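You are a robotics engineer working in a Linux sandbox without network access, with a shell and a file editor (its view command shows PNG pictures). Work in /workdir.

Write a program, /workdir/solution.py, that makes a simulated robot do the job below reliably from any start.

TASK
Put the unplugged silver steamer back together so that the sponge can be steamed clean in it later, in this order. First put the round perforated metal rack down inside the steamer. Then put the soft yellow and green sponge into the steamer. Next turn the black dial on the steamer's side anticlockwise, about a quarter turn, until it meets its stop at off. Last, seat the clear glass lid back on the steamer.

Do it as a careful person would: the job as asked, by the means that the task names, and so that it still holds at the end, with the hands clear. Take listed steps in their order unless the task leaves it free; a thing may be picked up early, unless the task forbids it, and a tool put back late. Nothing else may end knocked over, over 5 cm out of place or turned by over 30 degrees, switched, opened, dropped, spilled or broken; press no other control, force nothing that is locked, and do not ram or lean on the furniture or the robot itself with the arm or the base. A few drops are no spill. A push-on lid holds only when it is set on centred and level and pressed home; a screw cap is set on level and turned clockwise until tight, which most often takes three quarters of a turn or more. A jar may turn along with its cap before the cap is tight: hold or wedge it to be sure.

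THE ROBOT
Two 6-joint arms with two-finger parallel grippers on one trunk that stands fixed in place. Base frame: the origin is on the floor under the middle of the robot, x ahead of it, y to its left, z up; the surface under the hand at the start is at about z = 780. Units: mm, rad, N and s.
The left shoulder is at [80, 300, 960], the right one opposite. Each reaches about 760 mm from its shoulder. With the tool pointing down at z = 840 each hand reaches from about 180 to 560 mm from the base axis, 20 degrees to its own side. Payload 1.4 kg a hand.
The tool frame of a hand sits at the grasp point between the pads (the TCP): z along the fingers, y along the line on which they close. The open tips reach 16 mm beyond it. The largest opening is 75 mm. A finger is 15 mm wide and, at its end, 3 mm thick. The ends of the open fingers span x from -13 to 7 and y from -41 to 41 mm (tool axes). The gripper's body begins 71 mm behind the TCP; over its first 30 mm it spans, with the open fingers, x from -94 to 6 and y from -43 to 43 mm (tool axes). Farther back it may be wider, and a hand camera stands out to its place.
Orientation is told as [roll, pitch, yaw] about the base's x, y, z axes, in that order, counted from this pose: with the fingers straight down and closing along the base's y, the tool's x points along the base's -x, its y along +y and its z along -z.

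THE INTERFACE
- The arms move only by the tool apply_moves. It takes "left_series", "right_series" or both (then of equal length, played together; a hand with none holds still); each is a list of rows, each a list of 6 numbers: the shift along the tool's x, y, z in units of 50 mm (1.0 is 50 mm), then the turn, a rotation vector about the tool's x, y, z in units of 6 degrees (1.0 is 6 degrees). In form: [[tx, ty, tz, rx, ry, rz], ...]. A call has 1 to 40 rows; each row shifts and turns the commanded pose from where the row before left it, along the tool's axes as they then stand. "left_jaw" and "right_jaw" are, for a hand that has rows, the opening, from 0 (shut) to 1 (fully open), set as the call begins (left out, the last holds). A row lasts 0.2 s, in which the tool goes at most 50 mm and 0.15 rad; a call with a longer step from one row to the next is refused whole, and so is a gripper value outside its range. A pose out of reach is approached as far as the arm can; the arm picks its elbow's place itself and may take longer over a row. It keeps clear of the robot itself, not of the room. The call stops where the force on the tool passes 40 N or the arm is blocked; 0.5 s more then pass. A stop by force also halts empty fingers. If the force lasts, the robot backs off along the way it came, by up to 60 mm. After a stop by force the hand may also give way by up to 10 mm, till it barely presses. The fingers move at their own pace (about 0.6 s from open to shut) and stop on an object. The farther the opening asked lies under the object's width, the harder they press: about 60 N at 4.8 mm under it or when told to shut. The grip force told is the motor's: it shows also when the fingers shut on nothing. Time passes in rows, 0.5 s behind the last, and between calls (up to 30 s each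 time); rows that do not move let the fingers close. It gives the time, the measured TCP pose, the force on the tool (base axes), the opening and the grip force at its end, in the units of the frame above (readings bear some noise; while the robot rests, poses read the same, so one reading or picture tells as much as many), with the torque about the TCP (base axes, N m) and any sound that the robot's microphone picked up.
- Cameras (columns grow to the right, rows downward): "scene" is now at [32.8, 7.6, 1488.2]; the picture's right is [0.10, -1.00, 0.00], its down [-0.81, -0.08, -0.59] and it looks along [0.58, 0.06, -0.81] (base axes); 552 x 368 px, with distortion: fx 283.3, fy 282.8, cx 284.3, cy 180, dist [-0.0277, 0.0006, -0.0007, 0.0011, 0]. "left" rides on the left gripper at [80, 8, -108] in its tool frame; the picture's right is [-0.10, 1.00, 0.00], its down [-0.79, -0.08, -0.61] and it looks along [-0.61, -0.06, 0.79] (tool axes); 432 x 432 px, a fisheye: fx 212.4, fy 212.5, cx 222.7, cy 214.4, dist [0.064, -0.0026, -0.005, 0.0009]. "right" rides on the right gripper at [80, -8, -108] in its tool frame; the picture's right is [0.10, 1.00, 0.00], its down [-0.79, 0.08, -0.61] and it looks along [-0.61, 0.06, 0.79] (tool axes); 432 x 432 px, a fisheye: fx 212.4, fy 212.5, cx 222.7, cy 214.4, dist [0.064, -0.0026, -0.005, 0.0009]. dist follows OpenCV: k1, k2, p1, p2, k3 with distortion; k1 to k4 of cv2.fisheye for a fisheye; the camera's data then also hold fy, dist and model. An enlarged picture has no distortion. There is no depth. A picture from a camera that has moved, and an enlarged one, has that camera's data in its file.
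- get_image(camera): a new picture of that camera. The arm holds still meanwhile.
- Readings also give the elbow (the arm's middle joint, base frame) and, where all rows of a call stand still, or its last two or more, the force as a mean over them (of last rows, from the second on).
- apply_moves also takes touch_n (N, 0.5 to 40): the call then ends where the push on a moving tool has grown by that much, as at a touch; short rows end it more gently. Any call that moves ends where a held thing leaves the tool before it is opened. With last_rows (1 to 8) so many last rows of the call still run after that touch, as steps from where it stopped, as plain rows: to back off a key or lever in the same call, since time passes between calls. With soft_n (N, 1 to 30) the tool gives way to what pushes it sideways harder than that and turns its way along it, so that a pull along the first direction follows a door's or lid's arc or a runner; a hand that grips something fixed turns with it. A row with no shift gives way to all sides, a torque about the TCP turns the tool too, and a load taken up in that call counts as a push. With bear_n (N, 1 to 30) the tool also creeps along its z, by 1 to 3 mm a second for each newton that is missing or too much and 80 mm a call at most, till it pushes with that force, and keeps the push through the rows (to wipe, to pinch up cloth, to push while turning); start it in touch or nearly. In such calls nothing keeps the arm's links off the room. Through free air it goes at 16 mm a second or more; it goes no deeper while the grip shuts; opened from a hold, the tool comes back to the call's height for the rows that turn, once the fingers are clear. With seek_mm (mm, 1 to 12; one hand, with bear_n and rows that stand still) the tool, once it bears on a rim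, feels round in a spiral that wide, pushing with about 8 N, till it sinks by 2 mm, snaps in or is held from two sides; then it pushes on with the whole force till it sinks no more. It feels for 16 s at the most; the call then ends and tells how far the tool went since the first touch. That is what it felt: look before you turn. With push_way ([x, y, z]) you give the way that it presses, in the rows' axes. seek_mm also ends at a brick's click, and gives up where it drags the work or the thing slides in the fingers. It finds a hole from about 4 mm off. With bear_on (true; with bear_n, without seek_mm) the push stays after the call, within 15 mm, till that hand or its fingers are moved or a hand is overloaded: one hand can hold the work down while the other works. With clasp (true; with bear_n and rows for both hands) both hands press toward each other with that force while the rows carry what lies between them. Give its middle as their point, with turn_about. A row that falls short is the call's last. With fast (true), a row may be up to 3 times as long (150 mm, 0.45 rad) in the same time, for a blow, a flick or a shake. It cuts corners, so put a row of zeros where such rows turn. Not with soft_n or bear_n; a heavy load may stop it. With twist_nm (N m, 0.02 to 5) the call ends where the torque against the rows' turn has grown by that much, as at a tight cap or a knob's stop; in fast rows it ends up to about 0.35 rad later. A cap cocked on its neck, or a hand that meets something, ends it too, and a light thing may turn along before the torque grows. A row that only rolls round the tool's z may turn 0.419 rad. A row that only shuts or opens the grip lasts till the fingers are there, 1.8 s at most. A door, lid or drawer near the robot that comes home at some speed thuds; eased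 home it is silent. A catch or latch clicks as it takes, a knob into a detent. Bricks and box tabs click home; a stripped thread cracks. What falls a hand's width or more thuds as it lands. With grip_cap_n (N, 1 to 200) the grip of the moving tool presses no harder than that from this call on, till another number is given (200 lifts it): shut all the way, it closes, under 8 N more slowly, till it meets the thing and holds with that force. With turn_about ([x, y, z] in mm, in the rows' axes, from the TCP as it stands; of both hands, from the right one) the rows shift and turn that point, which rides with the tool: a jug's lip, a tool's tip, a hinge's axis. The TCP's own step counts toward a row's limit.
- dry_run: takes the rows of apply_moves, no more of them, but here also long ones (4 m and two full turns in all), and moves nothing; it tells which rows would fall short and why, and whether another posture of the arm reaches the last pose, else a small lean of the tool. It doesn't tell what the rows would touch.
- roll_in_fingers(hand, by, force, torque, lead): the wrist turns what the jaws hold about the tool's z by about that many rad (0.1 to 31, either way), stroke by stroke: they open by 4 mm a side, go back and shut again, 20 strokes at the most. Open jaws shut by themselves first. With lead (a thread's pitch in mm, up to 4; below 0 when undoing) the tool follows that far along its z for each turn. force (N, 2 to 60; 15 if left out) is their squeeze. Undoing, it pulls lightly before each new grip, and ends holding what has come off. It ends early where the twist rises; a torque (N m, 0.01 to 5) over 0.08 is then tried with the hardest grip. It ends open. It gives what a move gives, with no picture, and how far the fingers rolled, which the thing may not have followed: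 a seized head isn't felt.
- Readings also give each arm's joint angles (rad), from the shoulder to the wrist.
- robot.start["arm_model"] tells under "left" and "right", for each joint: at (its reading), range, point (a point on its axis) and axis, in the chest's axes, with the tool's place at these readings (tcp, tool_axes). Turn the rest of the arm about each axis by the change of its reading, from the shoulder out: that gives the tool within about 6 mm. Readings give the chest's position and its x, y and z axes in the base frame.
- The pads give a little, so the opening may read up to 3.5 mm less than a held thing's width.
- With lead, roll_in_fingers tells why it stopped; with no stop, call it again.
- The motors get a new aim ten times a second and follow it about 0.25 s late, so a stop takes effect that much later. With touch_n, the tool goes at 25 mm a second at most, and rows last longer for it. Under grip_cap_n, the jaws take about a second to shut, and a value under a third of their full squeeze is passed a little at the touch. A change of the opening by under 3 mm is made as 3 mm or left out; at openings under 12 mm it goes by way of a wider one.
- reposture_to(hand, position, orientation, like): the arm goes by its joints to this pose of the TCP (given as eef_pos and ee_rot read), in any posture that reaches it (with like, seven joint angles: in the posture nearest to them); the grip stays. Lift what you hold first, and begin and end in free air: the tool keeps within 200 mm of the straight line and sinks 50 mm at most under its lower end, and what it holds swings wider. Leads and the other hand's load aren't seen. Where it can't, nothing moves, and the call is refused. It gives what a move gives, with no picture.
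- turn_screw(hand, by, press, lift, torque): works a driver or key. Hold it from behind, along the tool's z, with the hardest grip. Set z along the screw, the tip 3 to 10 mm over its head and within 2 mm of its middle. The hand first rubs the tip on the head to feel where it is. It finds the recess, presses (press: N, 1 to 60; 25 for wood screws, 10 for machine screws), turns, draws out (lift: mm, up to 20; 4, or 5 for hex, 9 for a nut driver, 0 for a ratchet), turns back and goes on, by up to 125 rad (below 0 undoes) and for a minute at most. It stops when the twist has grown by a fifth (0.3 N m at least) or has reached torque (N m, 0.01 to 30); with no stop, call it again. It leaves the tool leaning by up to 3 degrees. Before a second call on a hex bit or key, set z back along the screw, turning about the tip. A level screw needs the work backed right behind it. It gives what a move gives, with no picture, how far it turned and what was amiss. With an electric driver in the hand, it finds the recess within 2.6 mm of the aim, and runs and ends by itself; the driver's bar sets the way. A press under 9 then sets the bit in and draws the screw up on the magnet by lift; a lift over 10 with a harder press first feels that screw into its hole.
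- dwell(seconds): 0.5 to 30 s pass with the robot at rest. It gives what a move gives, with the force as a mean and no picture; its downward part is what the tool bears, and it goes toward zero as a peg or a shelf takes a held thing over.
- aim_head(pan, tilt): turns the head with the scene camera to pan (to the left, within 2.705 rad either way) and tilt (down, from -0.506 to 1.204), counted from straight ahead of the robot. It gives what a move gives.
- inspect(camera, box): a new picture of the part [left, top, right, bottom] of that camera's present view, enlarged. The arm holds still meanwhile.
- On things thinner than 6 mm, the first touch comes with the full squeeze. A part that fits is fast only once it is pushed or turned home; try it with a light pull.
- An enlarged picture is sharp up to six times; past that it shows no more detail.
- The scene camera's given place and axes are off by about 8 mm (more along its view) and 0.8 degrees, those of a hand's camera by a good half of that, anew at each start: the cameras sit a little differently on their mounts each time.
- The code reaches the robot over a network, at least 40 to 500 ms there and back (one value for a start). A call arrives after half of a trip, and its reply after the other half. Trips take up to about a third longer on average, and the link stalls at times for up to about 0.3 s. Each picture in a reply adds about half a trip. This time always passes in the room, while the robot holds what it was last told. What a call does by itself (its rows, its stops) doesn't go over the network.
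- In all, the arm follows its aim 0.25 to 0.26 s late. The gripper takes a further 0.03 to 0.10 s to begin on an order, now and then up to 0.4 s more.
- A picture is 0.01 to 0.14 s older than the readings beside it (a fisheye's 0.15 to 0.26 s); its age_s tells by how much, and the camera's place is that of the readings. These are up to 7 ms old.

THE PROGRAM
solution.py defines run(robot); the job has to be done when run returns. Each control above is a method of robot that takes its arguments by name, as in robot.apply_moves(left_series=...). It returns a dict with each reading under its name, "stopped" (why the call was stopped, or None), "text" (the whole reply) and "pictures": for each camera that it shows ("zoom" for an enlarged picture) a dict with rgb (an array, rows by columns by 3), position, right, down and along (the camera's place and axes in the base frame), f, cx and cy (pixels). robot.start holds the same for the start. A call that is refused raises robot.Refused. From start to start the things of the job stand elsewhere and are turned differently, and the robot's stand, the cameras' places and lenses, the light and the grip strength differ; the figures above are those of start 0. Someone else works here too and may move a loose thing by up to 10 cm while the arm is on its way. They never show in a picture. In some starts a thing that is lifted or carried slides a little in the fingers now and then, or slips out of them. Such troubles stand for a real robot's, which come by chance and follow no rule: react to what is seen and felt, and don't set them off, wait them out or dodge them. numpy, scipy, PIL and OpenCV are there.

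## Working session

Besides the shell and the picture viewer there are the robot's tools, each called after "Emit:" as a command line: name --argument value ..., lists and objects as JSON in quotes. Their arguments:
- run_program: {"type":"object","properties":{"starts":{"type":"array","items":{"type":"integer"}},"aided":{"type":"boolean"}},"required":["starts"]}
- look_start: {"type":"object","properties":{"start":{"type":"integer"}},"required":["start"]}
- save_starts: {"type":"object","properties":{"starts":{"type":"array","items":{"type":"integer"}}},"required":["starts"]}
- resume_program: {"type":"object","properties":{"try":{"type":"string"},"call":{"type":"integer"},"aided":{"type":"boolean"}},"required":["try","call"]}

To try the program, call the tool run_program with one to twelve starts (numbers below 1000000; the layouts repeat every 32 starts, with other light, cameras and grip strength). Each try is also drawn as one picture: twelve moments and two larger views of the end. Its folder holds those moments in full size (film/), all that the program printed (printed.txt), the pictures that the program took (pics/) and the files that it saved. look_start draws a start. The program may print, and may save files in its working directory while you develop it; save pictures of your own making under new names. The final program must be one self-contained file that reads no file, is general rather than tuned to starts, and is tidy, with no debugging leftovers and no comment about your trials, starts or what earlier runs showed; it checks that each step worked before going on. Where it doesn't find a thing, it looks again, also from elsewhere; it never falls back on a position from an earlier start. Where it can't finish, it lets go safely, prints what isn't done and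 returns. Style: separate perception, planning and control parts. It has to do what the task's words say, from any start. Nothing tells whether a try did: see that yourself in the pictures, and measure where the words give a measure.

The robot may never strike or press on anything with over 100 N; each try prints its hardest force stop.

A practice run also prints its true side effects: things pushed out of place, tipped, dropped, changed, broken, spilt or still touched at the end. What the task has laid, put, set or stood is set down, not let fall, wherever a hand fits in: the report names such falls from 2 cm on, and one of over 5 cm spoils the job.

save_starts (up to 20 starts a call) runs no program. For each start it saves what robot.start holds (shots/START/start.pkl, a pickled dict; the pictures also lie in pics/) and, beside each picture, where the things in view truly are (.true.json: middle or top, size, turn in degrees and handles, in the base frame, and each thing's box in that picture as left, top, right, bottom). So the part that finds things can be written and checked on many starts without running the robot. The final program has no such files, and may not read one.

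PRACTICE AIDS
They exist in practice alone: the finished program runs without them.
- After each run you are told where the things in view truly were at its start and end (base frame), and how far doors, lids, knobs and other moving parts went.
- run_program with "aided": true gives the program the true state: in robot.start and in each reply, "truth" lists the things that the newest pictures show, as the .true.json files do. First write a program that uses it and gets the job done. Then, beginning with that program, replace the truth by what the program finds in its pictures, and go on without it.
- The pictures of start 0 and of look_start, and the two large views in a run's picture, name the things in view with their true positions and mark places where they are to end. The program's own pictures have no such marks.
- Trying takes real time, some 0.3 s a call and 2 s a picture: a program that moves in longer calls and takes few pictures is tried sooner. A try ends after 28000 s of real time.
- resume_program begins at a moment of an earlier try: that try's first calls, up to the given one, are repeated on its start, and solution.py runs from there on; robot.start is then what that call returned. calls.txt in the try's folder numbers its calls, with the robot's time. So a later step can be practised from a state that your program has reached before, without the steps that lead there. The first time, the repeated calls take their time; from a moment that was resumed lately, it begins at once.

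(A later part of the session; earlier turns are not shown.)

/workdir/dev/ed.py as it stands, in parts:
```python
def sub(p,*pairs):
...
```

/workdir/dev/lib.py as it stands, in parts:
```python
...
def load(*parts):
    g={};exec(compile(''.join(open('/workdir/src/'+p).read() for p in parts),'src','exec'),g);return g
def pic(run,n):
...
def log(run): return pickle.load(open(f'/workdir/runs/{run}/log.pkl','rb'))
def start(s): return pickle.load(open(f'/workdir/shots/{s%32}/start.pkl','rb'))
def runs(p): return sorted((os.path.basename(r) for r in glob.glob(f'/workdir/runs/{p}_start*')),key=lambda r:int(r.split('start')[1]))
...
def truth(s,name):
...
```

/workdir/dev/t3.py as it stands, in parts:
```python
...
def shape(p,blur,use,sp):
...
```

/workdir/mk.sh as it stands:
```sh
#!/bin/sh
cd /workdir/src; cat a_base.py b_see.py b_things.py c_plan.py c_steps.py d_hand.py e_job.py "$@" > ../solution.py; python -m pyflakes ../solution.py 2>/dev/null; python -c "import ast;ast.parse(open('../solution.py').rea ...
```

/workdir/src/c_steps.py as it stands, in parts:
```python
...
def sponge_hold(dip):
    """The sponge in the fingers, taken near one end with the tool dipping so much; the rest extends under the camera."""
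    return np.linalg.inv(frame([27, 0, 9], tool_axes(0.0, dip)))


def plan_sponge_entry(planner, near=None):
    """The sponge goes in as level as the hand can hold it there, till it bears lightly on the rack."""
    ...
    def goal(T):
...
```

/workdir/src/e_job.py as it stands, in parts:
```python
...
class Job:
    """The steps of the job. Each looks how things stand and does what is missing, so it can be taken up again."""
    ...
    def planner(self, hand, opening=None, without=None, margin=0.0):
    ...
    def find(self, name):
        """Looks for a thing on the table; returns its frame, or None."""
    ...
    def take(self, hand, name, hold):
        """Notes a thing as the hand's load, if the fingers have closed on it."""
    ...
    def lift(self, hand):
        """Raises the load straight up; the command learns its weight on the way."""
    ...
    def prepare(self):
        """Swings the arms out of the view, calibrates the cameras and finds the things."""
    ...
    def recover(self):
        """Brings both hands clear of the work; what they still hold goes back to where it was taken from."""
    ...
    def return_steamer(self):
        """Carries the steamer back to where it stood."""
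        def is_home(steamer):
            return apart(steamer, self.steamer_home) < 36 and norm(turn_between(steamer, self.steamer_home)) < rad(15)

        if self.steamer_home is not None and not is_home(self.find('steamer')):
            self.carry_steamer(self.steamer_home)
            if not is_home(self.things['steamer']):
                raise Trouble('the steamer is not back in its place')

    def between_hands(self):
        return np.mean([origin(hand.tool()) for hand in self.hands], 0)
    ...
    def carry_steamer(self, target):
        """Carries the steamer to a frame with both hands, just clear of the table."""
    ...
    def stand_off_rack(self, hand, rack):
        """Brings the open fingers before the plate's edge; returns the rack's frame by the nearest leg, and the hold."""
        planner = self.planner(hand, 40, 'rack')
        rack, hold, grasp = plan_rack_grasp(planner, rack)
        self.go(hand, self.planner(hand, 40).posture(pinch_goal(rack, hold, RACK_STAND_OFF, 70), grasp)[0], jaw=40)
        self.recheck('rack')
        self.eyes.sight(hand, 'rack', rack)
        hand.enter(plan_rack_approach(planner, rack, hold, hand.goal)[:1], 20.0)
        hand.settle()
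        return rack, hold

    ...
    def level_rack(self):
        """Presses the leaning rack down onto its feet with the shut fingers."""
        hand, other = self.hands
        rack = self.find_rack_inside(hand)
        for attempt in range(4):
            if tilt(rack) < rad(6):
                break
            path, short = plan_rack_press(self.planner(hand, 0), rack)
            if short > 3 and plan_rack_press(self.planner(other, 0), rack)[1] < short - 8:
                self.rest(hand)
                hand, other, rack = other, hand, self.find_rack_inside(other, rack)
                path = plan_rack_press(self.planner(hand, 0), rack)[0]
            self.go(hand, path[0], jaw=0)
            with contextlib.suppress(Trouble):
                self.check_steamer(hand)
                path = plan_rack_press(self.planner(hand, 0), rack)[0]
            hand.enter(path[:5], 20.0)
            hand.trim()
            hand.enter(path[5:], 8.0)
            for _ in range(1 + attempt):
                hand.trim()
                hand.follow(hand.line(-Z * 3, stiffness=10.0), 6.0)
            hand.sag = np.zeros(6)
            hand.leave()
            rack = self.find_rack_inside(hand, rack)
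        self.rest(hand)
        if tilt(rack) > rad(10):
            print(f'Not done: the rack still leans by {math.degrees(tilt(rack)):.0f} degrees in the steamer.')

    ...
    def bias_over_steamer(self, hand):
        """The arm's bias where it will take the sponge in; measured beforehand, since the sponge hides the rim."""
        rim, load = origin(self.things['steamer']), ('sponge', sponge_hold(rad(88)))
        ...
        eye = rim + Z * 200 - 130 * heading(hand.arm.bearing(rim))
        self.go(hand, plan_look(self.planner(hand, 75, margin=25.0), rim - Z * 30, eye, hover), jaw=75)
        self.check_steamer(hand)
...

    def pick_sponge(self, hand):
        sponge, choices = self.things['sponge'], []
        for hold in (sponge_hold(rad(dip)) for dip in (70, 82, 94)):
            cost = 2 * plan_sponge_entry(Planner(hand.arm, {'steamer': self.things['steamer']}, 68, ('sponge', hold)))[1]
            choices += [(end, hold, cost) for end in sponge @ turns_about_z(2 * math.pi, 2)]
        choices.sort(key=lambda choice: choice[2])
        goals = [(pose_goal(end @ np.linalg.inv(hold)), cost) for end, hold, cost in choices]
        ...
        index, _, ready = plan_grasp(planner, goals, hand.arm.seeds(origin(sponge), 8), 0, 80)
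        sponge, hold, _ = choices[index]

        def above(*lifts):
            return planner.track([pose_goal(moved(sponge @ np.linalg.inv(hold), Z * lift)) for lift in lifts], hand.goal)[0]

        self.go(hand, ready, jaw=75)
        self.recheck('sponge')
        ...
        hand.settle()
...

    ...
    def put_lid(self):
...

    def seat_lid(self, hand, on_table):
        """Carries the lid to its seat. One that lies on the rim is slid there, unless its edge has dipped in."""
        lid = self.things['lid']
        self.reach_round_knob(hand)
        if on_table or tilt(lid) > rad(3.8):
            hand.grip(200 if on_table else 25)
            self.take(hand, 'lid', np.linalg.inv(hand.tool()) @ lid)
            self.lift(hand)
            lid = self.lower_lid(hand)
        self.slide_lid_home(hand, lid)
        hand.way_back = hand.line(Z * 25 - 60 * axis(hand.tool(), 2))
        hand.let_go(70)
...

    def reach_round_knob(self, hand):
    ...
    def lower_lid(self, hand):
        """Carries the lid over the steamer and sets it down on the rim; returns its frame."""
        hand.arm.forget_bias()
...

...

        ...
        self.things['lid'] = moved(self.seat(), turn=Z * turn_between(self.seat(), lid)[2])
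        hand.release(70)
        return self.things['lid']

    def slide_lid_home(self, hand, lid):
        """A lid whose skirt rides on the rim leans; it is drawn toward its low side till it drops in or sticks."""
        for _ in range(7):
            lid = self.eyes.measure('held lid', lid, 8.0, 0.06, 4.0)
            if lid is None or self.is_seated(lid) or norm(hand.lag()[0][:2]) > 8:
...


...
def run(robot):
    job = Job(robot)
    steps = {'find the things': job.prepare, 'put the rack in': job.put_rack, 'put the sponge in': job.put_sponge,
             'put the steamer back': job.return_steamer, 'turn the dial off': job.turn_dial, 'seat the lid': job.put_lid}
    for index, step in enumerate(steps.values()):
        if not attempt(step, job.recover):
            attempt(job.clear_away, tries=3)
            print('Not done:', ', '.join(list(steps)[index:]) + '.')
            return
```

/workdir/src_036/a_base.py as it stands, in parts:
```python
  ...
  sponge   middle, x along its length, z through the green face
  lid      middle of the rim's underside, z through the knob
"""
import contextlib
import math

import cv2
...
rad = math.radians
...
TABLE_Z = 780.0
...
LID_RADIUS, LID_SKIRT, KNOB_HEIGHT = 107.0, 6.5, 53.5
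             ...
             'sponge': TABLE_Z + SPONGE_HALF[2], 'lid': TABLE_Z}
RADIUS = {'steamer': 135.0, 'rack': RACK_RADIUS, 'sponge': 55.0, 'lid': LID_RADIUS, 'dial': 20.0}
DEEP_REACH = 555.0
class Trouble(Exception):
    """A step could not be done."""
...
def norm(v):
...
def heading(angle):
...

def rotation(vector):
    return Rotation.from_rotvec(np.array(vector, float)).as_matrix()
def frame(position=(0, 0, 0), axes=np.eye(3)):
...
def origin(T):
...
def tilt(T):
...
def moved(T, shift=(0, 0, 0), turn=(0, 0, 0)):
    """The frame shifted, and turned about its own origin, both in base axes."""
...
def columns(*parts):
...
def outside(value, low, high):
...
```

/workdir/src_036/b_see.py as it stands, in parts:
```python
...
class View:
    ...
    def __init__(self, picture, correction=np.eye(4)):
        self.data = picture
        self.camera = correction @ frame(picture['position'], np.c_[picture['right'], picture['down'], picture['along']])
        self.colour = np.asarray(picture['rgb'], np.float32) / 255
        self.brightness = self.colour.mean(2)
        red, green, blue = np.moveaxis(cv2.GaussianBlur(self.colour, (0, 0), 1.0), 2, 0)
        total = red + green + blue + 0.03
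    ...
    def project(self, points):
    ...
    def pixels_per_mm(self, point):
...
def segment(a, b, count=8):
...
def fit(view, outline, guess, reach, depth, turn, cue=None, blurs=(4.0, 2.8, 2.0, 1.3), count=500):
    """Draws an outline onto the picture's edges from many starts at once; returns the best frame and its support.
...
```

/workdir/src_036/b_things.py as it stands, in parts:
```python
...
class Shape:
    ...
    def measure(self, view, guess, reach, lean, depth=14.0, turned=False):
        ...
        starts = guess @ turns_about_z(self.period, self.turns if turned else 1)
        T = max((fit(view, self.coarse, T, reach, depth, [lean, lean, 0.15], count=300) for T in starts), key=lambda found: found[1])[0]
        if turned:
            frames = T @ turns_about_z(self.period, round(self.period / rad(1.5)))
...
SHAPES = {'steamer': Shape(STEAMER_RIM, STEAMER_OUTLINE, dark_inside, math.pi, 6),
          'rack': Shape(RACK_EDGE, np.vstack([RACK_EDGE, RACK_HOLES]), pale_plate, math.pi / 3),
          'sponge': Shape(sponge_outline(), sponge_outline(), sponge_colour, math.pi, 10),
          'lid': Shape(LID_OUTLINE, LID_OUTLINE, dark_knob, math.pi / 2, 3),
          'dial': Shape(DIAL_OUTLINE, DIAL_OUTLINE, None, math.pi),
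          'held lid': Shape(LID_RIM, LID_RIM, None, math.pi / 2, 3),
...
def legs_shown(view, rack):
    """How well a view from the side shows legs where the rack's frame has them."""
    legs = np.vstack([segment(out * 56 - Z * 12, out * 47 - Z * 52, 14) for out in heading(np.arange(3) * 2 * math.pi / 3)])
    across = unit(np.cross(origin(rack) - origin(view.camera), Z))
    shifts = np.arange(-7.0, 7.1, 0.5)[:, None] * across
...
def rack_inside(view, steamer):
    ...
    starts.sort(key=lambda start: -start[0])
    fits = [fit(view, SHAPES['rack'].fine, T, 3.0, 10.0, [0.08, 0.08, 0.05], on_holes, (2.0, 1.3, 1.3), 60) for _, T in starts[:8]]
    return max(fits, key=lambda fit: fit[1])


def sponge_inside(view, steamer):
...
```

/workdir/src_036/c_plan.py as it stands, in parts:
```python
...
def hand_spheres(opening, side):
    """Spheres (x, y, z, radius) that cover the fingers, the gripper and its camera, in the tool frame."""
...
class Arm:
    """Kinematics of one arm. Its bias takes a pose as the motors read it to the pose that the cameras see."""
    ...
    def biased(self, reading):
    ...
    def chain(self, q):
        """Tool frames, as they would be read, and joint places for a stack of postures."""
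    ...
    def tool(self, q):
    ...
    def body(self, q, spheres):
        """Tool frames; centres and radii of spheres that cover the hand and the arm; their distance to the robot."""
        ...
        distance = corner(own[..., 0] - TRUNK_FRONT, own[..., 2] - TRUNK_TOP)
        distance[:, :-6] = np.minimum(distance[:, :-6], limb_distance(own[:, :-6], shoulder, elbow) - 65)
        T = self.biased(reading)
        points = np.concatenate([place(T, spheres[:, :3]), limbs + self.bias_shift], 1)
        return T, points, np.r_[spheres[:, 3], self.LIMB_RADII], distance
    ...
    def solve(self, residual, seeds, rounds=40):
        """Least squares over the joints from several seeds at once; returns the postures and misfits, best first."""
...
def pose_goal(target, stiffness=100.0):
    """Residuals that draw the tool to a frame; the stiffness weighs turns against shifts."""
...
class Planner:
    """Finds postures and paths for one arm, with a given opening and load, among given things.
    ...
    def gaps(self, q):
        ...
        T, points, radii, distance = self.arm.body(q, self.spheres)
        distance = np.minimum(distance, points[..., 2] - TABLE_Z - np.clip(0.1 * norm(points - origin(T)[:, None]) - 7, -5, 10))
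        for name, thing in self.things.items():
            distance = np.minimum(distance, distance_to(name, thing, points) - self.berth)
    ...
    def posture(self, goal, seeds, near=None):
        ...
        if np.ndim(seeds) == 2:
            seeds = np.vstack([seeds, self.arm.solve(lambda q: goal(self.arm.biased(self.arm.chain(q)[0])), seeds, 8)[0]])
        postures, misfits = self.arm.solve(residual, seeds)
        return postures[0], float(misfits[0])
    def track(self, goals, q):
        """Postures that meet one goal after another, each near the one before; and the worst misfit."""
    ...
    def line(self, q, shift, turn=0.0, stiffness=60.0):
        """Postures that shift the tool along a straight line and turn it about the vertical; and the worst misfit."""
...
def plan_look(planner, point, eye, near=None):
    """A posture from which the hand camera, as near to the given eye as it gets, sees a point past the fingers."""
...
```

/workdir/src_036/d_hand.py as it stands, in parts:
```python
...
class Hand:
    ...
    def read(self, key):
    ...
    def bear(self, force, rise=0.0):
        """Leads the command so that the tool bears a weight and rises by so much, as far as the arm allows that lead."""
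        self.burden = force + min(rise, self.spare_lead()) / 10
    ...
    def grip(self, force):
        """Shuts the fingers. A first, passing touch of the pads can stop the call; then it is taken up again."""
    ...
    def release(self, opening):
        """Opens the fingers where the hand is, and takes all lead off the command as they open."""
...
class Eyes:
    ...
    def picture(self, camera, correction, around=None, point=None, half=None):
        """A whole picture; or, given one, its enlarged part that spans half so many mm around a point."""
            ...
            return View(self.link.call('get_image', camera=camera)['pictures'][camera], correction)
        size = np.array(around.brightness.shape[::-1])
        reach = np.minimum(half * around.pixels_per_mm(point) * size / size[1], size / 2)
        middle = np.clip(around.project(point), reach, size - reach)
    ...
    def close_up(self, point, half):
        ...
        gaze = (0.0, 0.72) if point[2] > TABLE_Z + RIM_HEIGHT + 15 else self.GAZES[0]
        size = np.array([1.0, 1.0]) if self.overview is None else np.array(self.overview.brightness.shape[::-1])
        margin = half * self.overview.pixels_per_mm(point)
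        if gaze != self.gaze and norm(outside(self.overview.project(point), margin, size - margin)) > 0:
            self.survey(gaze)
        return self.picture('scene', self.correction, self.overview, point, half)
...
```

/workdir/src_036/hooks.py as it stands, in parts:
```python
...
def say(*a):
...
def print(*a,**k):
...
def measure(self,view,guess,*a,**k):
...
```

```bash
cd /workdir/dev; grep -h -B8 -A3 "would meet the robot" ../runs/034_start59/trace.txt | cut -c1-220 | grep -v TRUE; python - <<'E'
from lib import *
globals().update(load('a_base.py','b_see.py','b_things.py','c_plan.py','c_steps.py'))
for run,ns in (('037_start91',(175,212,213)),):
  L=log(run);arm=Arm(start(91),'right')
  for e in L:
    if e['n'] in ns:
        q=np.array(e['readings']['right_joint angles'])[Arm.JOINTS]
        T,p,r,d=arm.body(q[None],hand_spheres(27,-1))
        g=(d-r)[0];i=np.argsort(g)[:5];print(e['n'],np.degrees(q).round(),i,len(g),g[i].round(),p[0,i].round().tolist())
        print(arm.chain(q[None])[1][0].round().tolist())
# closest approach to the trunk in all the logged postures
rows=[]
for r in sum((runs('0%d'%k) for k in (30,34,35,37)),[]):
    s=int(r.split('start')[1])
    try: L=log(r)
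    except Exception: continue
    for name in('left','right'):
        arm=Arm(start(s),name)
        for e in L:
            q=np.array(e['readings'][name+'_joint angles'])[Arm.JOINTS]
            T,p,rr,d=arm.body(q[None],hand_spheres(27,arm.side));g=(d-rr)[0];i=np.argmin(g)
            if g[i]<8: rows.append((round(g[i]),r,name,e['n'],e['tag'],i-len(g),p[0,i].round().tolist()))
for x in sorted(rows)[:40]: print(x)
E
```

```text
    dial_turn 0.65 turn -4
    plan_dial 9
  189 r go<twist [387  52 871][ 3 11 89] lag [ 0  1 -2] 0.3 sag [0 0 0 0 0 0] F [0 0 2] op 27.4
    192 fit dial sight<twist 0.53 [433.5  59.5 840. ] yaw -91 tilt 90.3 high -1 off [-12.   8.   8.] [ 5. -0. -1.]
    plan_dial 12
  193 r twist<turn_dial [402  52 841][ 9 11 90] lag [ 1  2 -7] 3.2 sag [0 0 0 0 0 0] F [-1  0  3] op 27.4
  194 r settle<twist [402  52 841][ 9 11 90] lag [ 1  2 -7] 3.2 sag [-1  2  0 -2 -2  0] F [-1  1  2] op 27.4
  195 r settle<twist [402  52 841][ 9 11 90] lag [ 1  2 -7] 3.2 sag [-1  4  0 -4 -5  1] F [-2  0  2] op 27.4
   !! 196 None [('right hand out of reach, approached as far as the arm can', "row 1 (row 1: the arm would meet the robot's body; short by 3.0 mm and 0.017 rad)")]
  196 r settle<twist [402  52 841][ 9 11 90] lag [-1  1  0] 0.2 sag [0 0 0 0 0 0] F [-1  0  2] op 27.4
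PRINT turn_dial: a move fell short: out of reach
  197 r leave<rest [400  45 858][ 3 12 86] lag [-1  1  5] 0.6 sag [0 0 0 0 0 0] F [ 2 -1 -3] op 27.4
175 [ 61.  39. 134. -61. 147. 108.] [83 82  4 81 84] 89 [-0. 15. 23. 31. 32.] [[193.0, -57.0, 929.0], [213.0, -21.0, 934.0], [222.0, 3.0, 903.0], [233.0, 16.0, 939.0], [184.0, -73.0, 977.0]]
[[60.0, -300.0, 919.0], [69.0, -282.0, 960.0], [149.0, -137.0, 1165.0], [193.0, -57.0, 929.0], [233.0, 16.0, 939.0], [260.0, 5.0, 895.0]]
212 [ 59.  48. 134. -77. 138. 105.] [83 84 82 81  4] 89 [-4.  6. 13. 31. 32.] [[198.0, -73.0, 890.0], [193.0, -81.0, 940.0], [219.0, -38.0, 900.0], [240.0, -3.0, 909.0], [231.0, -12.0, 872.0]]
[[60.0, -300.0, 919.0], [70.0, -283.0, 960.0], [172.0, -116.0, 1137.0], [198.0, -73.0, 890.0], [240.0, -3.0, 909.0], [269.0, -5.0, 865.0]]
213 [ 59.  48. 134. -77. 138. 105.] [83 84 82 81  4] 89 [-4.  6. 13. 31. 32.] [[198.0, -73.0, 890.0], [193.0, -81.0, 940.0], [219.0, -38.0, 900.0], [240.0, -3.0, 909.0], [231.0, -12.0, 872.0]]
[[60.0, -300.0, 919.0], [70.0, -283.0, 960.0], [172.0, -116.0, 1137.0], [198.0, -73.0, 890.0], [240.0, -3.0, 909.0], [269.0, -5.0, 865.0]]
(-4, '034_start59', 'right', 213, 'sight<twist<turn_dial', np.int64(-6), [198.0, -74.0, 889.0])
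(-4, '034_start59', 'right', 214, 'sight<twist<turn_dial', np.int64(-6), [198.0, -74.0, 889.0])
(-4, '037_start91', 'right', 212, 'sight<twist<turn_dial', np.int64(-6), [198.0, -73.0, 890.0])
(-4, '037_start91', 'right', 213, 'sight<twist<turn_dial', np.int64(-6), [198.0, -73.0, 890.0])
(-4, '037_start92', 'left', 108, 'survey<shifted<recheck', np.int64(-85), [195.0, -137.0, 894.0])
(-4, '037_start92', 'left', 109, 'sight<twist<turn_dial', np.int64(-85), [195.0, -137.0, 894.0])
(-4, '037_start92', 'left', 110, 'sight<twist<turn_dial', np.int64(-85), [195.0, -137.0, 894.0])
(-3, '030_start35', 'left', 158, 'survey<shifted<recheck', np.int64(-85), [196.0, -85.0, 895.0])
(-3, '030_start35', 'left', 159, 'sight<twist<turn_dial', np.int64(-85), [196.0, -85.0, 895.0])
(-3, '030_start35', 'left', 160, 'sight<twist<turn_dial', np.int64(-85), [196.0, -85.0, 895.0])
(-3, '034_start67', 'left', 120, 'survey<shifted<recheck', np.int64(-85), [196.0, -98.0, 897.0])
(-3, '034_start67', 'left', 121, 'sight<twist<turn_dial', np.int64(-85), [196.0, -98.0, 897.0])
(-3, '034_start67', 'left', 122, 'sight<twist<turn_dial', np.int64(-85), [196.0, -98.0, 897.0])
(-3, '037_start92', 'left', 115, 'sight<twist<turn_dial', np.int64(-85), [196.0, -142.0, 865.0])
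(-3, '037_start92', 'left', 116, 'sight<twist<turn_dial', np.int64(-85), [196.0, -142.0, 865.0])
(-2, '034_start70', 'right', 102, 'survey<shifted<recheck', np.int64(-8), [204.0, 152.0, 922.0])
(-2, '034_start70', 'right', 103, 'sight<twist<turn_dial', np.int64(-8), [204.0, 152.0, 922.0])
(-2, '034_start70', 'right', 104, 'sight<twist<turn_dial', np.int64(-8), [204.0, 152.0, 922.0])
(-2, '034_start72', 'left', 115, 'sight<twist<turn_dial', np.int64(-8), [207.0, -207.0, 907.0])
(-2, '034_start72', 'left', 116, 'sight<twist<turn_dial', np.int64(-8), [207.0, -207.0, 907.0])
(-2, '035_start77', 'right', 107, 'survey<shifted<recheck', np.int64(-85), [196.0, 184.0, 912.0])
(-2, '035_start77', 'right', 108, 'sight<twist<turn_dial', np.int64(-85), [196.0, 184.0, 912.0])
(-2, '035_start77', 'right', 109, 'sight<twist<turn_dial', np.int64(-85), [196.0, 184.0, 912.0])
(-2, '035_start77', 'right', 111, 'sight<twist<turn_dial', np.int64(-85), [197.0, 179.0, 872.0])
(-2, '035_start77', 'right', 112, 'sight<twist<turn_dial', np.int64(-85), [197.0, 179.0, 872.0])
(-2, '035_start77', 'right', 152, 'sight<twist<turn_dial', np.int64(-85), [197.0, 178.0, 872.0])
(-2, '035_start77', 'right', 153, 'sight<twist<turn_dial', np.int64(-85), [197.0, 178.0, 872.0])
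(-2, '037_start68', 'left', 172, 'survey<shifted<recheck', np.int64(-6), [190.0, -56.0, 930.0])
(-2, '037_start68', 'left', 173, 'sight<twist<turn_dial', np.int64(-6), [190.0, -56.0, 930.0])
(-2, '037_start68', 'left', 174, 'sight<twist<turn_dial', np.int64(-6), [190.0, -56.0, 930.0])
(-2, '037_start89', 'left', 112, 'survey<shifted<recheck', np.int64(-85), [197.0, -88.0, 893.0])
(-2, '037_start89', 'left', 113, 'sight<twist<turn_dial', np.int64(-85), [197.0, -88.0, 893.0])
(-2, '037_start89', 'left', 114, 'sight<twist<turn_dial', np.int64(-85), [197.0, -88.0, 893.0])
(-2, '037_start89', 'left', 136, 'survey<shifted<recheck', np.int64(-77), [180.0, 428.0, 868.0])
(-2, '037_start89', 'left', 137, 'sight<reach_round_knob<seat_lid', np.int64(-77), [180.0, 428.0, 868.0])
(-1, '030_start33', 'right', 30, 'pick_rack<put_rack<attempt', np.int64(-6), [185.0, -409.0, 937.0])
(-1, '030_start33', 'right', 31, 'pick_rack<put_rack<attempt', np.int64(-6), [185.0, -409.0, 937.0])
(-1, '030_start33', 'right', 32, 'survey<shifted<recheck', np.int64(-6), [185.0, -409.0, 937.0])
(-1, '030_start35', 'left', 165, 'sight<twist<turn_dial', np.int64(-7), [204.0, -82.0, 908.0])
(-1, '030_start35', 'left', 166, 'sight<twist<turn_dial', np.int64(-7), [204.0, -82.0, 908.0])
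```

```bash
cd /workdir/dev; cat z5.py | head -40; cat > d1.py <<'E'
from lib import *
import math
def go(extra):
    src=''.join(open('/workdir/src/'+p).read() for p in('a_base.py','b_see.py','b_things.py','c_plan.py','c_steps.py'))
    src=src.replace("        T = self.biased(reading)\n","        distance[:, -6] -= %f\n        T = self.biased(reading)\n"%extra)
    g={};exec(src,g);out=[]
    for s in range(32):
        t=truth(s,'steamer');c=t['centre'];S=g['frame']([c[0],c[1],1020],g['rotation'](g['Z']*math.radians(t['yaw']-90)));D=S@g['DIAL']
        r=[]
        for n in('left','right'):
            arm=g['Arm'](start(s),n);P=g['Planner'](arm,{'steamer':S,'dial':D},27,None,'dial');e,tu,m=g['plan_dial'](P,D,0.0)
            T,p,rr,d=arm.body(np.array(e+tu),P.spheres);r.append((m,n,(d[:,-6]+extra-52).min()))
        out.append(min(r))
    return out
a,b=go(0),go(8)
for s in range(32):
    if a[s][2]<12: print(s,'%.0f %s %.0f'%a[s],'|','%.0f %s %.0f'%b[s])
E
time python d1.py
```

```text
from lib import *
import sys
globals().update({k:v for k,v in load('a_base.py','b_see.py','b_things.py','c_plan.py','c_steps.py').items() if k not in('load','start')})
def tf(s,name):
    t=truth(s,name);c=np.array(t['centre'],float)
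    if name=='sponge':
        k=np.array(t['corners'])[:,:2];e=k[1]-k[0];f=k[2]-k[1];yaw=azimuth(e if norm(e)>norm(f) else f)
    else: yaw=rad(t['yaw']+{'steamer':-90,'rack':17.2,'lid':0}[name])
    return frame([c[0],c[1],RESTING_Z[name]],rotation(Z*yaw))
def one(s):
    T={n:tf(s,n) for n in('steamer','rack','sponge','lid')};T['dial']=T['steamer']@DIAL;st=start(s);A=[Arm(st,n) for n in('left','right')];o=[]
    W=dict(T)
    if max(a.reach(T['steamer']) for a in A)>DEEP_REACH: W['steamer']=plan_steamer_place(A,T);W['dial']=W['steamer']@DIAL
    P=Planner(A[1],W,40,None,'rack');r,hold,q=plan_rack_grasp(P,T['rack']);o.append(P.posture(pinch_goal(r,hold),q)[1]);o.append(np.degrees(np.arcsin(-axis(A[1].tool(q),2)[2])))
    S={'steamer':W['steamer']}
    o.append(plan_rack_entry(Planner(A[1],S,3,('rack',hold)))[1])
    o.append(min(plan_sponge_entry(Planner(A[1],S,68,('sponge',sponge_hold(rad(d)))))[1] for d in(70,82,94)))
    o.append(plan_rack_press(Planner(A[0],S,0),moved(W['steamer'],-Z*125)@spin(-azimuth(axis(W['steamer'],0))+rad(60))@frame(axes=rotation(-Y*.7)))[1])
    D={k:T[k] for k in('steamer','lid','dial')}
    o.append(min(plan_dial(Planner(a,D,27,None,'dial'),T['dial'],0.0)[2] for a in A))
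    return o
if __name__=='__main__':
    Arm.LIMB_RADII=[float(sys.argv[1])]*2+[52]*6
    for s in range(32): print(s,np.array(one(s)).round().astype(int),flush=True)
3 12 left -1 | 12 left 7
4 12 left -0 | 12 left 7
6 16 left -1 | 15 left 7
11 10 right 5 | 10 right 7
24 12 right -2 | 12 left 14
25 12 left -1 | 12 left 7
27 10 right -1 | 11 left 7
28 14 left -1 | 13 left 7
31 9 right 2 | 9 right 7
real	1m17.378s
user	1m17.305s
sys	0m0.196s
```

```bash
cd /workdir/dev; python - <<'E'
from ed import sub
sub('c_plan.py',("""        distance[:, :-6] = np.minimum(""","""        distance[:, -6] -= 8  # the robot keeps its wrist farther from its trunk than the rest
        distance[:, :-6] = np.minimum("""))
sub('e_job.py',(("    def seat_lid(self","        hand.way_back = hand.line(Z * 25"),'''    def seat_lid(self, hand, on_table):
        """Carries the lid to its seat, from the table or, with a light grip at first, from where it rides on the rim."""
        self.reach_round_knob(hand)
        hand.grip(200 if on_table else 25)
        self.take(hand, 'lid', np.linalg.inv(hand.tool()) @ self.things['lid'])
        self.lift(hand)
        if not on_table:
            hand.grip(200)
        self.lower_lid(hand)
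        self.slide_lid_home(hand)
'''),
('''        """Carries the lid over the steamer and sets it down on the rim; returns its frame."""''','''        """Carries the lid over the steamer and sets it down on the rim."""'''),
("""        hand.release(70)
        return self.things['lid']
""","""        hand.release(70)
"""),
("def slide_lid_home(self, hand, lid):","def slide_lid_home(self, hand):"),
("""        for _ in range(7):
            lid = self.eyes.measure('held lid'""","""        lid = self.things['lid']
        for _ in range(7):
            lid = self.eyes.measure('held lid'"""),
("""        if self.steamer_home is not None and not is_home(self.find('steamer')):
            self.carry_steamer(self.steamer_home)
            if not is_home(self.things['steamer']):
                raise Trouble('the steamer is not back in its place')
""","""        if self.steamer_home is not None and not is_home(self.find('steamer')):
            self.carry_steamer(self.steamer_home)
            if not is_home(self.things['steamer']):
                raise Trouble('the steamer is not back in its place')
        self.steamer_home = None
"""))
E
cat > ../src/x8.py <<'E'
OFF=[np.zeros(3)]
_seat=Job.seat
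_lower=Job.lower_lid;_slide=Job.slide_lid_home
def lower_lid(self,hand):
    Job.seat=lambda s:moved(_seat(s),OFF[0])
    try: _lower(self,hand)
    finally: Job.seat=_seat
Job.lower_lid=lower_lid
Job.slide_lid_home=lambda s,h:None if OFF[0].any() else _slide(s,h)
def run(robot):
    job=Job(robot);JOB[0]=job;job.prepare();job.find('steamer');ok=[]
    rng=np.random.default_rng(int(robot.start['left_eef_pos'][0]*10))
    for i in range(4):
        say('===== put_lid')
        OFF[0]=heading(np.array(rng.uniform(0,6.3)))*rng.uniform(8,20)*(i<3)
        try:
            if i: job.recover()
            job.put_lid();ok.append('seated');break
        except Trouble as t:
            ok.append(str(t)[:40]+' %.1f'%np.degrees(tilt(job.things.get('lid',np.eye(4)))))
    print(*ok,sep=' | ')
E
cd ..; ./mk.sh hooks.py x8.py; cd dev; (python z5.py 60 > z5_new.txt; sed -i 's/^        distance\[:, -6\] -= 8/        distance[:, -6] -= 8/' ../src/c_plan.py; cat z5_new.txt | tr '\n' ' ')
```

```text
0 [ 0  6  3  5  0 15] 1 [ 5 16  3  5  0 13] 2 [0 6 3 5 0 9] 3 [ 0  6  3  5  0 13] 4 [ 0  6  3  5  0 12] 5 [ 0  6  3  5  0 14] 6 [ 0  6  3  5  0 16] 7 [ 4 14  3  5  0 11] 8 [ 0  6  3  5  0 24] 9 [ 1  8  3  5  0 15] 10 [ 0  6  3  5  2 15] 11 [ 1  8  3  5  0 10] 12 [ 0  6  3  5  0 14] 13 [ 0  6  3  5  0 17] 14 [0 6 3 5 0 9] 15 [ 0  6  3  5  0 10] 16 [0 6 3 5 0 8] 17 [ 7 12  3  5  0  8] 18 [1 7 3 5 0 8] 19 [ 4 13  3  5  0 14] 20 [0 6 3 5 0 8] 21 [0 6 3 5 0 9] 22 [ 0  6  3  5  0 15] 23 [0 6 3 5 0 8] 24 [ 0  6  3  5  0 12] 25 [ 3 12  3  5  0 13] 26 [ 0  6  3  5  0 13] 27 [ 0  6  3  5  0 11] 28 [ 0  6  3  5  0 14] 29 [0 6 3 5 0 8] 30 [0 6 3 5 0 8] 31 [1 8 3 5 0 9] 
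```

Emit:
run_program --starts '[94,52,77,47,83,35,78,44]' --aided true

```text
start 94: the program ran to its end; ended at 359 s after 203 calls; force stops 0; side effects: none; picture: runs/038_start94/film.png
truly, at the start (base frame, mm): steaming rack middle [694.0, -281.0, 810.0], turned 11.0 degrees; food steamer middle [653.0, 0.0, 900.0], turned -90.0 degrees; sponge middle [481.0, -225.0, 796.0]; food steamer heat dial middle [538.0, 0.0, 832.0], turned to 120.0 degrees (shut 210.0, open 0.0); food steamer lid middle [427.0, 286.0, 811.0], turned -173.0 degrees
truly, at the end (base frame, mm): steaming rack middle [694.0, -281.0, 810.0], turned 11.0 degrees; food steamer middle [653.0, 0.0, 900.0], turned -90.0 degrees; sponge middle [481.0, -225.0, 796.0]; food steamer heat dial middle [538.0, 0.0, 832.0], turned to 120.0 degrees (shut 210.0, open 0.0); food steamer lid middle [655.0, 1.0, 1045.0], turned 138.0 degrees
truly, parts that move: food steamer heat dial turns from 210 (shut) to 0 (open) degrees: 120 at the start, 120 to 120 on the way, 120 at the end
the lid is not down on its seat 2.5 | the lid is not down on its seat 3.0 | the lid is not down on its seat 3.6 | seated

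start 52: the program ran to its end; ended at 289 s after 187 calls; force stops 0; side effects: none; picture: runs/038_start52/film.png
truly, at the start (base frame, mm): steaming rack middle [633.0, -245.0, 810.0], turned -178.0 degrees; food steamer middle [591.0, 44.0, 900.0], turned -91.0 degrees; sponge middle [483.0, -219.0, 796.0]; food steamer heat dial middle [476.0, 47.0, 832.0], turned to 120.0 degrees (shut 210.0, open 0.0); food steamer lid middle [424.0, 334.0, 811.0], turned 74.0 degrees; net mat middle [747.0, -492.0, 782.0], its own corners [[898.0, -630.0, 783.0], [901.0, -357.0, 781.0], [612.0, -339.0, 781.0], [593.0, -627.0, 782.0]], 100% lying open
truly, at the end (base frame, mm): steaming rack middle [633.0, -245.0, 810.0], turned -178.0 degrees; food steamer middle [591.0, 44.0, 900.0], turned -91.0 degrees; sponge middle [483.0, -219.0, 796.0]; food steamer heat dial middle [476.0, 47.0, 832.0], turned to 120.0 degrees (shut 210.0, open 0.0); food steamer lid middle [590.0, 44.0, 1045.0], turned 107.0 degrees
truly, parts that move: food steamer heat dial turns from 210 (shut) to 0 (open) degrees: 120 at the start, 120 to 120 on the way, 120 at the end
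the lid is not down on its seat 3.0 | the lid is not down on its seat 2.9 | the lid is not down on its seat 2.7 | seated

start 77: the program ran to its end; ended at 306 s after 187 calls; force stops 0; side effects: none; picture: runs/038_start77/film.png
truly, at the start (base frame, mm): steaming rack middle [597.0, -358.0, 810.0], turned 84.0 degrees; food steamer middle [445.0, -47.0, 900.0], turned -142.0 degrees; sponge middle [321.0, -351.0, 796.0]; food steamer heat dial middle [375.0, 44.0, 832.0], turned to 120.0 degrees (shut 210.0, open 0.0); food steamer lid middle [374.0, 239.0, 811.0], turned -89.0 degrees; net mat middle [697.0, -592.0, 782.0], its own corners [[848.0, -730.0, 783.0], [851.0, -457.0, 781.0], [562.0, -439.0, 781.0], [543.0, -727.0, 782.0]], 100% lying open
truly, at the end (base frame, mm): steaming rack middle [597.0, -358.0, 810.0], turned 84.0 degrees; food steamer middle [445.0, -47.0, 900.0], turned -142.0 degrees; sponge middle [321.0, -351.0, 796.0]; food steamer heat dial middle [375.0, 44.0, 832.0], turned to 120.0 degrees (shut 210.0, open 0.0); food steamer lid middle [445.0, -47.0, 1045.0], turned -163.0 degrees
truly, parts that move: food steamer heat dial turns from 210 (shut) to 0 (open) degrees: 120 at the start, 120 to 120 on the way, 120 at the end
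the lid is not down on its seat 3.1 | the lid is not down on its seat 3.3 | the lid is not down on its seat 3.5 | seated

start 47: the program ran to its end; ended at 279 s after 185 calls; force stops 0; side effects: none; picture: runs/038_start47/film.png
truly, at the start (base frame, mm): steaming rack middle [628.0, -262.0, 810.0], turned -33.0 degrees; food steamer middle [587.0, 40.0, 900.0], turned -72.0 degrees; sponge middle [406.0, -247.0, 796.0]; food steamer heat dial middle [478.0, 4.0, 832.0], turned to 120.0 degrees (shut 210.0, open 0.0); food steamer lid middle [411.0, 327.0, 811.0], turned -180.0 degrees; net mat middle [747.0, -542.0, 782.0], its own corners [[898.0, -680.0, 783.0], [901.0, -407.0, 781.0], [612.0, -389.0, 781.0], [593.0, -677.0, 782.0]], 100% lying open; food steamer plug middle [770.0, -80.0, 801.0], turned 90.0 degrees
truly, at the end (base frame, mm): steaming rack middle [628.0, -262.0, 810.0], turned -33.0 degrees; food steamer middle [587.0, 40.0, 900.0], turned -72.0 degrees; sponge middle [406.0, -247.0, 796.0]; food steamer heat dial middle [478.0, 4.0, 832.0], turned to 120.0 degrees (shut 210.0, open 0.0); food steamer lid middle [588.0, 40.0, 1045.0], turned -154.0 degrees
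truly, parts that move: food steamer heat dial turns from 210 (shut) to 0 (open) degrees: 120 at the start, 120 to 120 on the way, 120 at the end
the lid is not down on its seat 2.6 | the lid is not down on its seat 2.7 | the lid is not down on its seat 3.0 | seated

start 83: the program ran to its end; ended at 305 s after 197 calls; force stops 0; side effects: none; picture: runs/038_start83/film.png
truly, at the start (base frame, mm): steaming rack middle [645.0, -337.0, 810.0], turned 6.0 degrees; food steamer middle [589.0, -69.0, 900.0], turned -75.0 degrees; sponge middle [474.0, -373.0, 796.0]; food steamer heat dial middle [477.0, -98.0, 832.0], turned to 120.0 degrees (shut 210.0, open 0.0); food steamer lid middle [398.0, 248.0, 811.0], turned -142.0 degrees
truly, at the end (base frame, mm): steaming rack middle [645.0, -337.0, 810.0], turned 6.0 degrees; food steamer middle [589.0, -69.0, 900.0], turned -75.0 degrees; sponge middle [474.0, -373.0, 796.0]; food steamer heat dial middle [477.0, -98.0, 832.0], turned to 120.0 degrees (shut 210.0, open 0.0); food steamer lid middle [589.0, -69.0, 1045.0], turned 60.0 degrees
truly, parts that move: food steamer heat dial turns from 210 (shut) to 0 (open) degrees: 120 at the start, 120 to 120 on the way, 120 at the end
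the lid is not down on its seat 2.7 | the lid is not down on its seat 2.3 | the lid is not down on its seat 3.1 | seated

start 35: the program ran to its end; ended at 381 s after 184 calls; force stops 0; side effects: none; picture: runs/038_start35/film.png
truly, at the start (base frame, mm): steaming rack middle [512.0, -278.0, 810.0], turned -6.0 degrees; food steamer middle [503.0, 0.0, 900.0], turned -90.0 degrees; sponge middle [310.0, -330.0, 796.0]; food steamer heat dial middle [388.0, 0.0, 832.0], turned to 120.0 degrees (shut 210.0, open 0.0); food steamer lid middle [479.0, 284.0, 811.0], turned -105.0 degrees; net mat middle [647.0, -542.0, 782.0], its own corners [[798.0, -680.0, 783.0], [801.0, -407.0, 781.0], [512.0, -389.0, 781.0], [493.0, -677.0, 782.0]], 100% lying open; raw flower cracker middle [778.0, 220.0, 786.0]; raw flower cracker middle [759.0, 128.0, 786.0]; food steamer cord middle [715.0, 27.0, 793.0]; net mat middle [713.0, -600.0, 784.0], its own corners [[866.0, -735.0, 783.0], [848.0, -448.0, 782.0], [574.0, -452.0, 782.0], [566.0, -738.0, 785.0]], 100% lying open
truly, at the end (base frame, mm): steaming rack middle [512.0, -278.0, 810.0], turned -6.0 degrees; food steamer middle [503.0, 0.0, 900.0], turned -90.0 degrees; sponge middle [310.0, -330.0, 796.0]; food steamer heat dial middle [388.0, 0.0, 832.0], turned to 120.0 degrees (shut 210.0, open 0.0); food steamer lid middle [503.0, 0.0, 1045.0], turned -130.0 degrees
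truly, parts that move: food steamer heat dial turns from 210 (shut) to 0 (open) degrees: 120 at the start, 120 to 120 on the way, 120 at the end
the lid is not down on its seat 2.7 | the lid is not down on its seat 3.1 | the lid is not down on its seat 2.5 | seated

start 78: the program ran to its end; ended at 294 s after 193 calls; force stops 0; side effects: none; picture: runs/038_start78/film.png
truly, at the start (base frame, mm): steaming rack middle [623.0, -272.0, 810.0], turned 100.0 degrees; food steamer middle [591.0, -8.0, 900.0], turned -100.0 degrees; sponge middle [351.0, -219.0, 796.0]; food steamer heat dial middle [477.0, 12.0, 832.0], turned to 120.0 degrees (shut 210.0, open 0.0); food steamer lid middle [460.0, 304.0, 811.0], turned -103.0 degrees; net mat middle [747.0, -542.0, 782.0], its own corners [[898.0, -680.0, 783.0], [901.0, -407.0, 781.0], [612.0, -389.0, 781.0], [593.0, -677.0, 782.0]], 100% lying open
truly, at the end (base frame, mm): steaming rack middle [623.0, -272.0, 810.0], turned 100.0 degrees; food steamer middle [591.0, -8.0, 900.0], turned -100.0 degrees; sponge middle [351.0, -219.0, 796.0]; food steamer heat dial middle [477.0, 12.0, 832.0], turned to 120.0 degrees (shut 210.0, open 0.0); food steamer lid middle [592.0, -10.0, 1045.0], turned -98.0 degrees
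truly, parts that move: food steamer heat dial turns from 210 (shut) to 0 (open) degrees: 120 at the start, 120 to 120 on the way, 120 at the end
the lid is not down on its seat 3.4 | the lid is not down on its seat 3.2 | the lid is not down on its seat 2.8 | seated

start 44: the program ran to its end; ended at 300 s after 195 calls; force stops 0; side effects: none; picture: runs/038_start44/film.png
truly, at the start (base frame, mm): steaming rack middle [643.0, -277.0, 810.0], turned 103.0 degrees; food steamer middle [594.0, -11.0, 900.0], turned -24.0 degrees; sponge middle [442.0, -279.0, 796.0]; food steamer heat dial middle [547.0, -116.0, 832.0], turned to 120.0 degrees (shut 210.0, open 0.0); food steamer lid middle [438.0, 294.0, 811.0], turned -87.0 degrees
truly, at the end (base frame, mm): steaming rack middle [643.0, -277.0, 810.0], turned 103.0 degrees; food steamer middle [594.0, -11.0, 900.0], turned -24.0 degrees; sponge middle [442.0, -279.0, 796.0]; food steamer heat dial middle [547.0, -116.0, 832.0], turned to 120.0 degrees (shut 210.0, open 0.0); food steamer lid middle [595.0, -12.0, 1045.0], turned -141.0 degrees
truly, parts that move: food steamer heat dial turns from 210 (shut) to 0 (open) degrees: 120 at the start, 120 to 120 on the way, 120 at the end
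the lid is not down on its seat 3.5 | the lid is not down on its seat 3.3 | the lid is not down on its seat 2.8 | seated
```

```bash
cd /workdir; cp -r src src_038; ./mk.sh; awk 'length>120{print FILENAME":"FNR": "length}' src/[a-e]_*.py; for f in src/[a-e]_*.py; do echo "$f: head=$(head -3 $f | tr '\n' '|' | cut -c1-30) tail=$(tail -c 20 $f | tr '\n' '|')"; done; python -m pyflakes solution.py; python -m pycodestyle --version; python - <<'E'
import ast,re
s=open('/workdir/solution.py').read();t=ast.parse(s)
names=set()
for n in ast.walk(t):
    if isinstance(n,(ast.FunctionDef,ast.ClassDef)): names.add(n.name)
    if isinstance(n,ast.Name) and isinstance(n.ctx,ast.Store) and n.id.isupper(): names.add(n.id)
    if isinstance(n,ast.Attribute) and isinstance(n.ctx,ast.Store): names.add(n.attr)
print([n for n in sorted(names) if len(re.findall(r'\b%s\b'%n,s))<2])
# parameters with defaults that no caller sets / unused parameters
for n in ast.walk(t):
    if isinstance(n,ast.FunctionDef):
        used={x.id for x in ast.walk(n) if isinstance(x,ast.Name)}
        for a in n.args.args:
            if a.arg not in used and a.arg!='self': print('unused',n.name,a.arg)
E
```

```text
src/b_see.py:9: 121
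src/b_things.py:84: 136
src/b_things.py:129: 124
src/b_things.py:155: 131
src/c_plan.py:176: 128
src/c_plan.py:188: 122
src/c_steps.py:152: 121
src/d_hand.py:168: 121
src/e_job.py:254: 121
src/e_job.py:379: 121
src/e_job.py:388: 124
src/e_job.py:500: 121
src/e_job.py:595: 121
src/a_base.py: head="""Puts the steamer together:  tail=best, float(value)||
src/b_see.py: head=|# --------------------------- tail=ine, blurs[-1])[0])|
src/b_things.py: head=||def sponge_outline():| tail= beside))], support|
src/c_plan.py: head=|# --------------------------- tail=lse near, near)[0]||
src/c_steps.py: head=||OUT_OF_REACH = 40.0| tail= 40)[0][-1], misfit|
src/d_hand.py: head=||# -------------------------- tail=en)) @ hand.tool())|
src/e_job.py: head=||# -------------------------- tail=|            return|
['run']
python3.13: No module named pyflakes
python3.13: No module named pycodestyle
```

```bash
cd /workdir/dev; python - <<'E'
from ed import sub
sub('a_base.py',("'lid': LID_RADIUS, 'dial': 20.0}","'lid': LID_RADIUS}"),
('''  lid      middle of the rim's underside, z through the knob
"""''','''  lid      middle of the rim's underside, z through the knob

The parts: geometry, perception (outlines fitted to the pictures' edges), planning (postures and paths),
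control (the hands and the cameras), and the job, which strings them together.
"""'''))
sub('b_see.py',("""        self.camera = correction @ frame(picture['position'], np.c_[picture['right'], picture['down'], picture['along']])
""","""        axes = columns(picture['right'], picture['down'], picture['along'])
        self.camera = correction @ frame(picture['position'], axes)
"""))
sub('b_things.py',("""        T = max((fit(view, self.coarse, T, reach, depth, [lean, lean, 0.15], count=300) for T in starts), key=lambda found: found[1])[0]
""","""        fits = [fit(view, self.coarse, T, reach, depth, [lean, lean, 0.15], count=300) for T in starts]
        T = max(fits, key=lambda found: found[1])[0]
"""),
("""    legs = np.vstack([segment(out * 56 - Z * 12, out * 47 - Z * 52, 14) for out in heading(np.arange(3) * 2 * math.pi / 3)])
""","""    outward = heading(np.arange(3) * 2 * math.pi / 3)
    legs = np.vstack([segment(out * 56 - Z * 12, out * 47 - Z * 52, 14) for out in outward])
"""),
("""    fits = [fit(view, SHAPES['rack'].fine, T, 3.0, 10.0, [0.08, 0.08, 0.05], on_holes, (2.0, 1.3, 1.3), 60) for _, T in starts[:8]]
    return max(fits, key=lambda fit: fit[1])
""","""    fits = [fit(view, SHAPES['rack'].fine, T, 3.0, 10.0, [0.08, 0.08, 0.05], on_holes, (2.0, 1.3, 1.3), 60)
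            for _, T in starts[:8]]
    return max(fits, key=lambda found: found[1])
"""))
sub('c_plan.py',("""        distance = np.minimum(distance, points[..., 2] - TABLE_Z - np.clip(0.1 * norm(points - origin(T)[:, None]) - 7, -5, 10))
""","""        floor = TABLE_Z + np.clip(0.1 * norm(points - origin(T)[:, None]) - 7, -5, 10)
        distance = np.minimum(distance, points[..., 2] - floor)
"""),
("""            seeds = np.vstack([seeds, self.arm.solve(lambda q: goal(self.arm.biased(self.arm.chain(q)[0])), seeds, 8)[0]])
""","""            unhindered = self.arm.solve(lambda q: goal(self.arm.biased(self.arm.chain(q)[0])), seeds, 8)[0]
            seeds = np.vstack([seeds, unhindered])
"""))
sub('c_steps.py',("""The sponge in the fingers, taken near one end with the tool dipping so much; the rest extends under the camera.""",
"""The sponge in the fingers, taken near one end with the tool dipping so much; the rest lies under the camera."""))
sub('d_hand.py',("""        size = np.array([1.0, 1.0]) if self.overview is None else np.array(self.overview.brightness.shape[::-1])
        margin = half * self.overview.pixels_per_mm(point)
        if gaze != self.gaze and norm(outside(self.overview.project(point), margin, size - margin)) > 0:
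""","""        margin = half * self.overview.pixels_per_mm(point)
        if gaze != self.gaze and norm(outside(self.overview.project(point), margin, self.overview.size - margin)) > 0:
"""),
("""        size = np.array(around.brightness.shape[::-1])
        reach""","""        size = around.size
        reach"""),
("""Leads the command so that the tool bears a weight and rises by so much, as far as the arm allows that lead.""",
"""Leads the command so that the tool bears a weight and rises by so much, as far as the arm allows."""))
sub('b_see.py',("""        self.brightness = self.colour.mean(2)
""","""        self.brightness, self.size = self.colour.mean(2), np.array(self.colour.shape[1::-1])
"""))
sub('e_job.py',("""Brings the open fingers before the plate's edge; returns the rack's frame by the nearest leg, and the hold.""",
"""Brings the open fingers before the plate's edge; returns the rack's frame by the nearest leg and the hold."""),
("""        self.go(hand, plan_look(self.planner(hand, 75, margin=25.0), rim - Z * 30, eye, hover), jaw=75)""","""        self.go(hand, plan_look(self.planner(hand, 75, margin=25.0), rim - Z * 30, eye, hover), jaw=75)"""),
("""        for hold in (sponge_hold(rad(dip)) for dip in (70, 82, 94)):
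            cost = 2 * plan_sponge_entry(Planner(hand.arm, {'steamer': self.things['steamer']}, 68, ('sponge', hold)))[1]
""","""        for hold in (sponge_hold(rad(dip)) for dip in (70, 82, 94)):
            inside = Planner(hand.arm, {'steamer': self.things['steamer']}, 68, ('sponge', hold))
            cost = 2 * plan_sponge_entry(inside)[1]
"""),
("""        sponge, hold, _ = choices[index]

        def above(*lifts):
            return planner.track([pose_goal(moved(sponge @ np.linalg.inv(hold), Z * lift)) for lift in lifts], hand.goal)[0]
""","""        sponge, hold, _ = choices[index]
        grasp = sponge @ np.linalg.inv(hold)

        def above(*lifts):
            return planner.track([pose_goal(moved(grasp, Z * lift)) for lift in lifts], hand.goal)[0]
"""),
("""Carries the lid to its seat, from the table or, with a light grip at first, from where it rides on the rim.""",
"""Carries the lid to its seat, from the table or, gripped lightly at first, from where it rides on the rim."""),
("""            print(f'Not done: the rack still leans by {math.degrees(tilt(rack)):.0f} degrees in the steamer.')""",
"""            raise Trouble(f'the rack still leans by {math.degrees(tilt(rack)):.0f} degrees in the steamer')"""),
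("""    steps = {'find the things': job.prepare, 'put the rack in': job.put_rack, 'put the sponge in': job.put_sponge,
             'put the steamer back': job.return_steamer, 'turn the dial off': job.turn_dial, 'seat the lid': job.put_lid}
""","""    steps = {'find the things': job.prepare,
             'put the rack in': job.put_rack,
             'put the sponge in': job.put_sponge,
             'put the steamer back': job.return_steamer,
             'turn the dial off': job.turn_dial,
             'seat the lid': job.put_lid}
"""),
("        for attempt in range(4):\n            if tilt(rack)","        for press in range(4):\n            if tilt(rack)"),
("for _ in range(1 + attempt):","for _ in range(1 + press):"))
# two blank lines between the concatenated parts
for k,f in enumerate(['a_base','b_see','b_things','c_plan','c_steps','d_hand','e_job']):
    p=f'/workdir/src/{f}.py';s=open(p).read().strip('\n')+'\n';open(p,'w').write(('\n\n' if k else '')+s)
E
cd ..; ./mk.sh; awk 'length>120{print FILENAME":"FNR": "$0}' src/[a-e]_*.py; grep -n -B3 -A2 "^# -----\|^OUT_OF_REACH\|^def sponge_outline" solution.py | cut -c1-80 | head -60; wc solution.py
```

```text
44-    """The robot ended a move because the tool stayed far from its command.""
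45-
46-
47:# ---------------------------------------------------------------- geometry
48-
49-def norm(v):
--
147-    return best, float(value)
148-
149-
150:# ---------------------------------------------------------------- perceptio
151-
152-class View:
--
305-    return frames(x[0]), float(view.support(frames(x[:1]), outline, blurs[-1
306-
307-
308:def sponge_outline():
309-    """The far edges of the green top, and on the near sides the seam under 
310-    parts = []
--
482-    return turns[np.argmax(view.contrast(view.pale, bar @ spin(-turns), digi
483-
484-
485:# ---------------------------------------------------------------- planning
486-
487-def corner(a, b):
--
726-    return planner.posture(goal, planner.arm.seeds(point) if near is None el
727-
728-
729:OUT_OF_REACH = 40.0
730-RACK_STAND_OFF = 68.0
731-LID_OVERSHOOT = 5.0
--
941-    return planner.line(q, -Z * 40)[0][-1], misfit
942-
943-
944:# ---------------------------------------------------------------- control
945-
946-class Link:
--
1237-        hand.arm.set_bias(hand.reading(), frame(origin(thing), turn) @ fram
1238-
1239-
1240:# ---------------------------------------------------------------- the job
1241-
1242-class Job:
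 1843 10246 86758 solution.py
```

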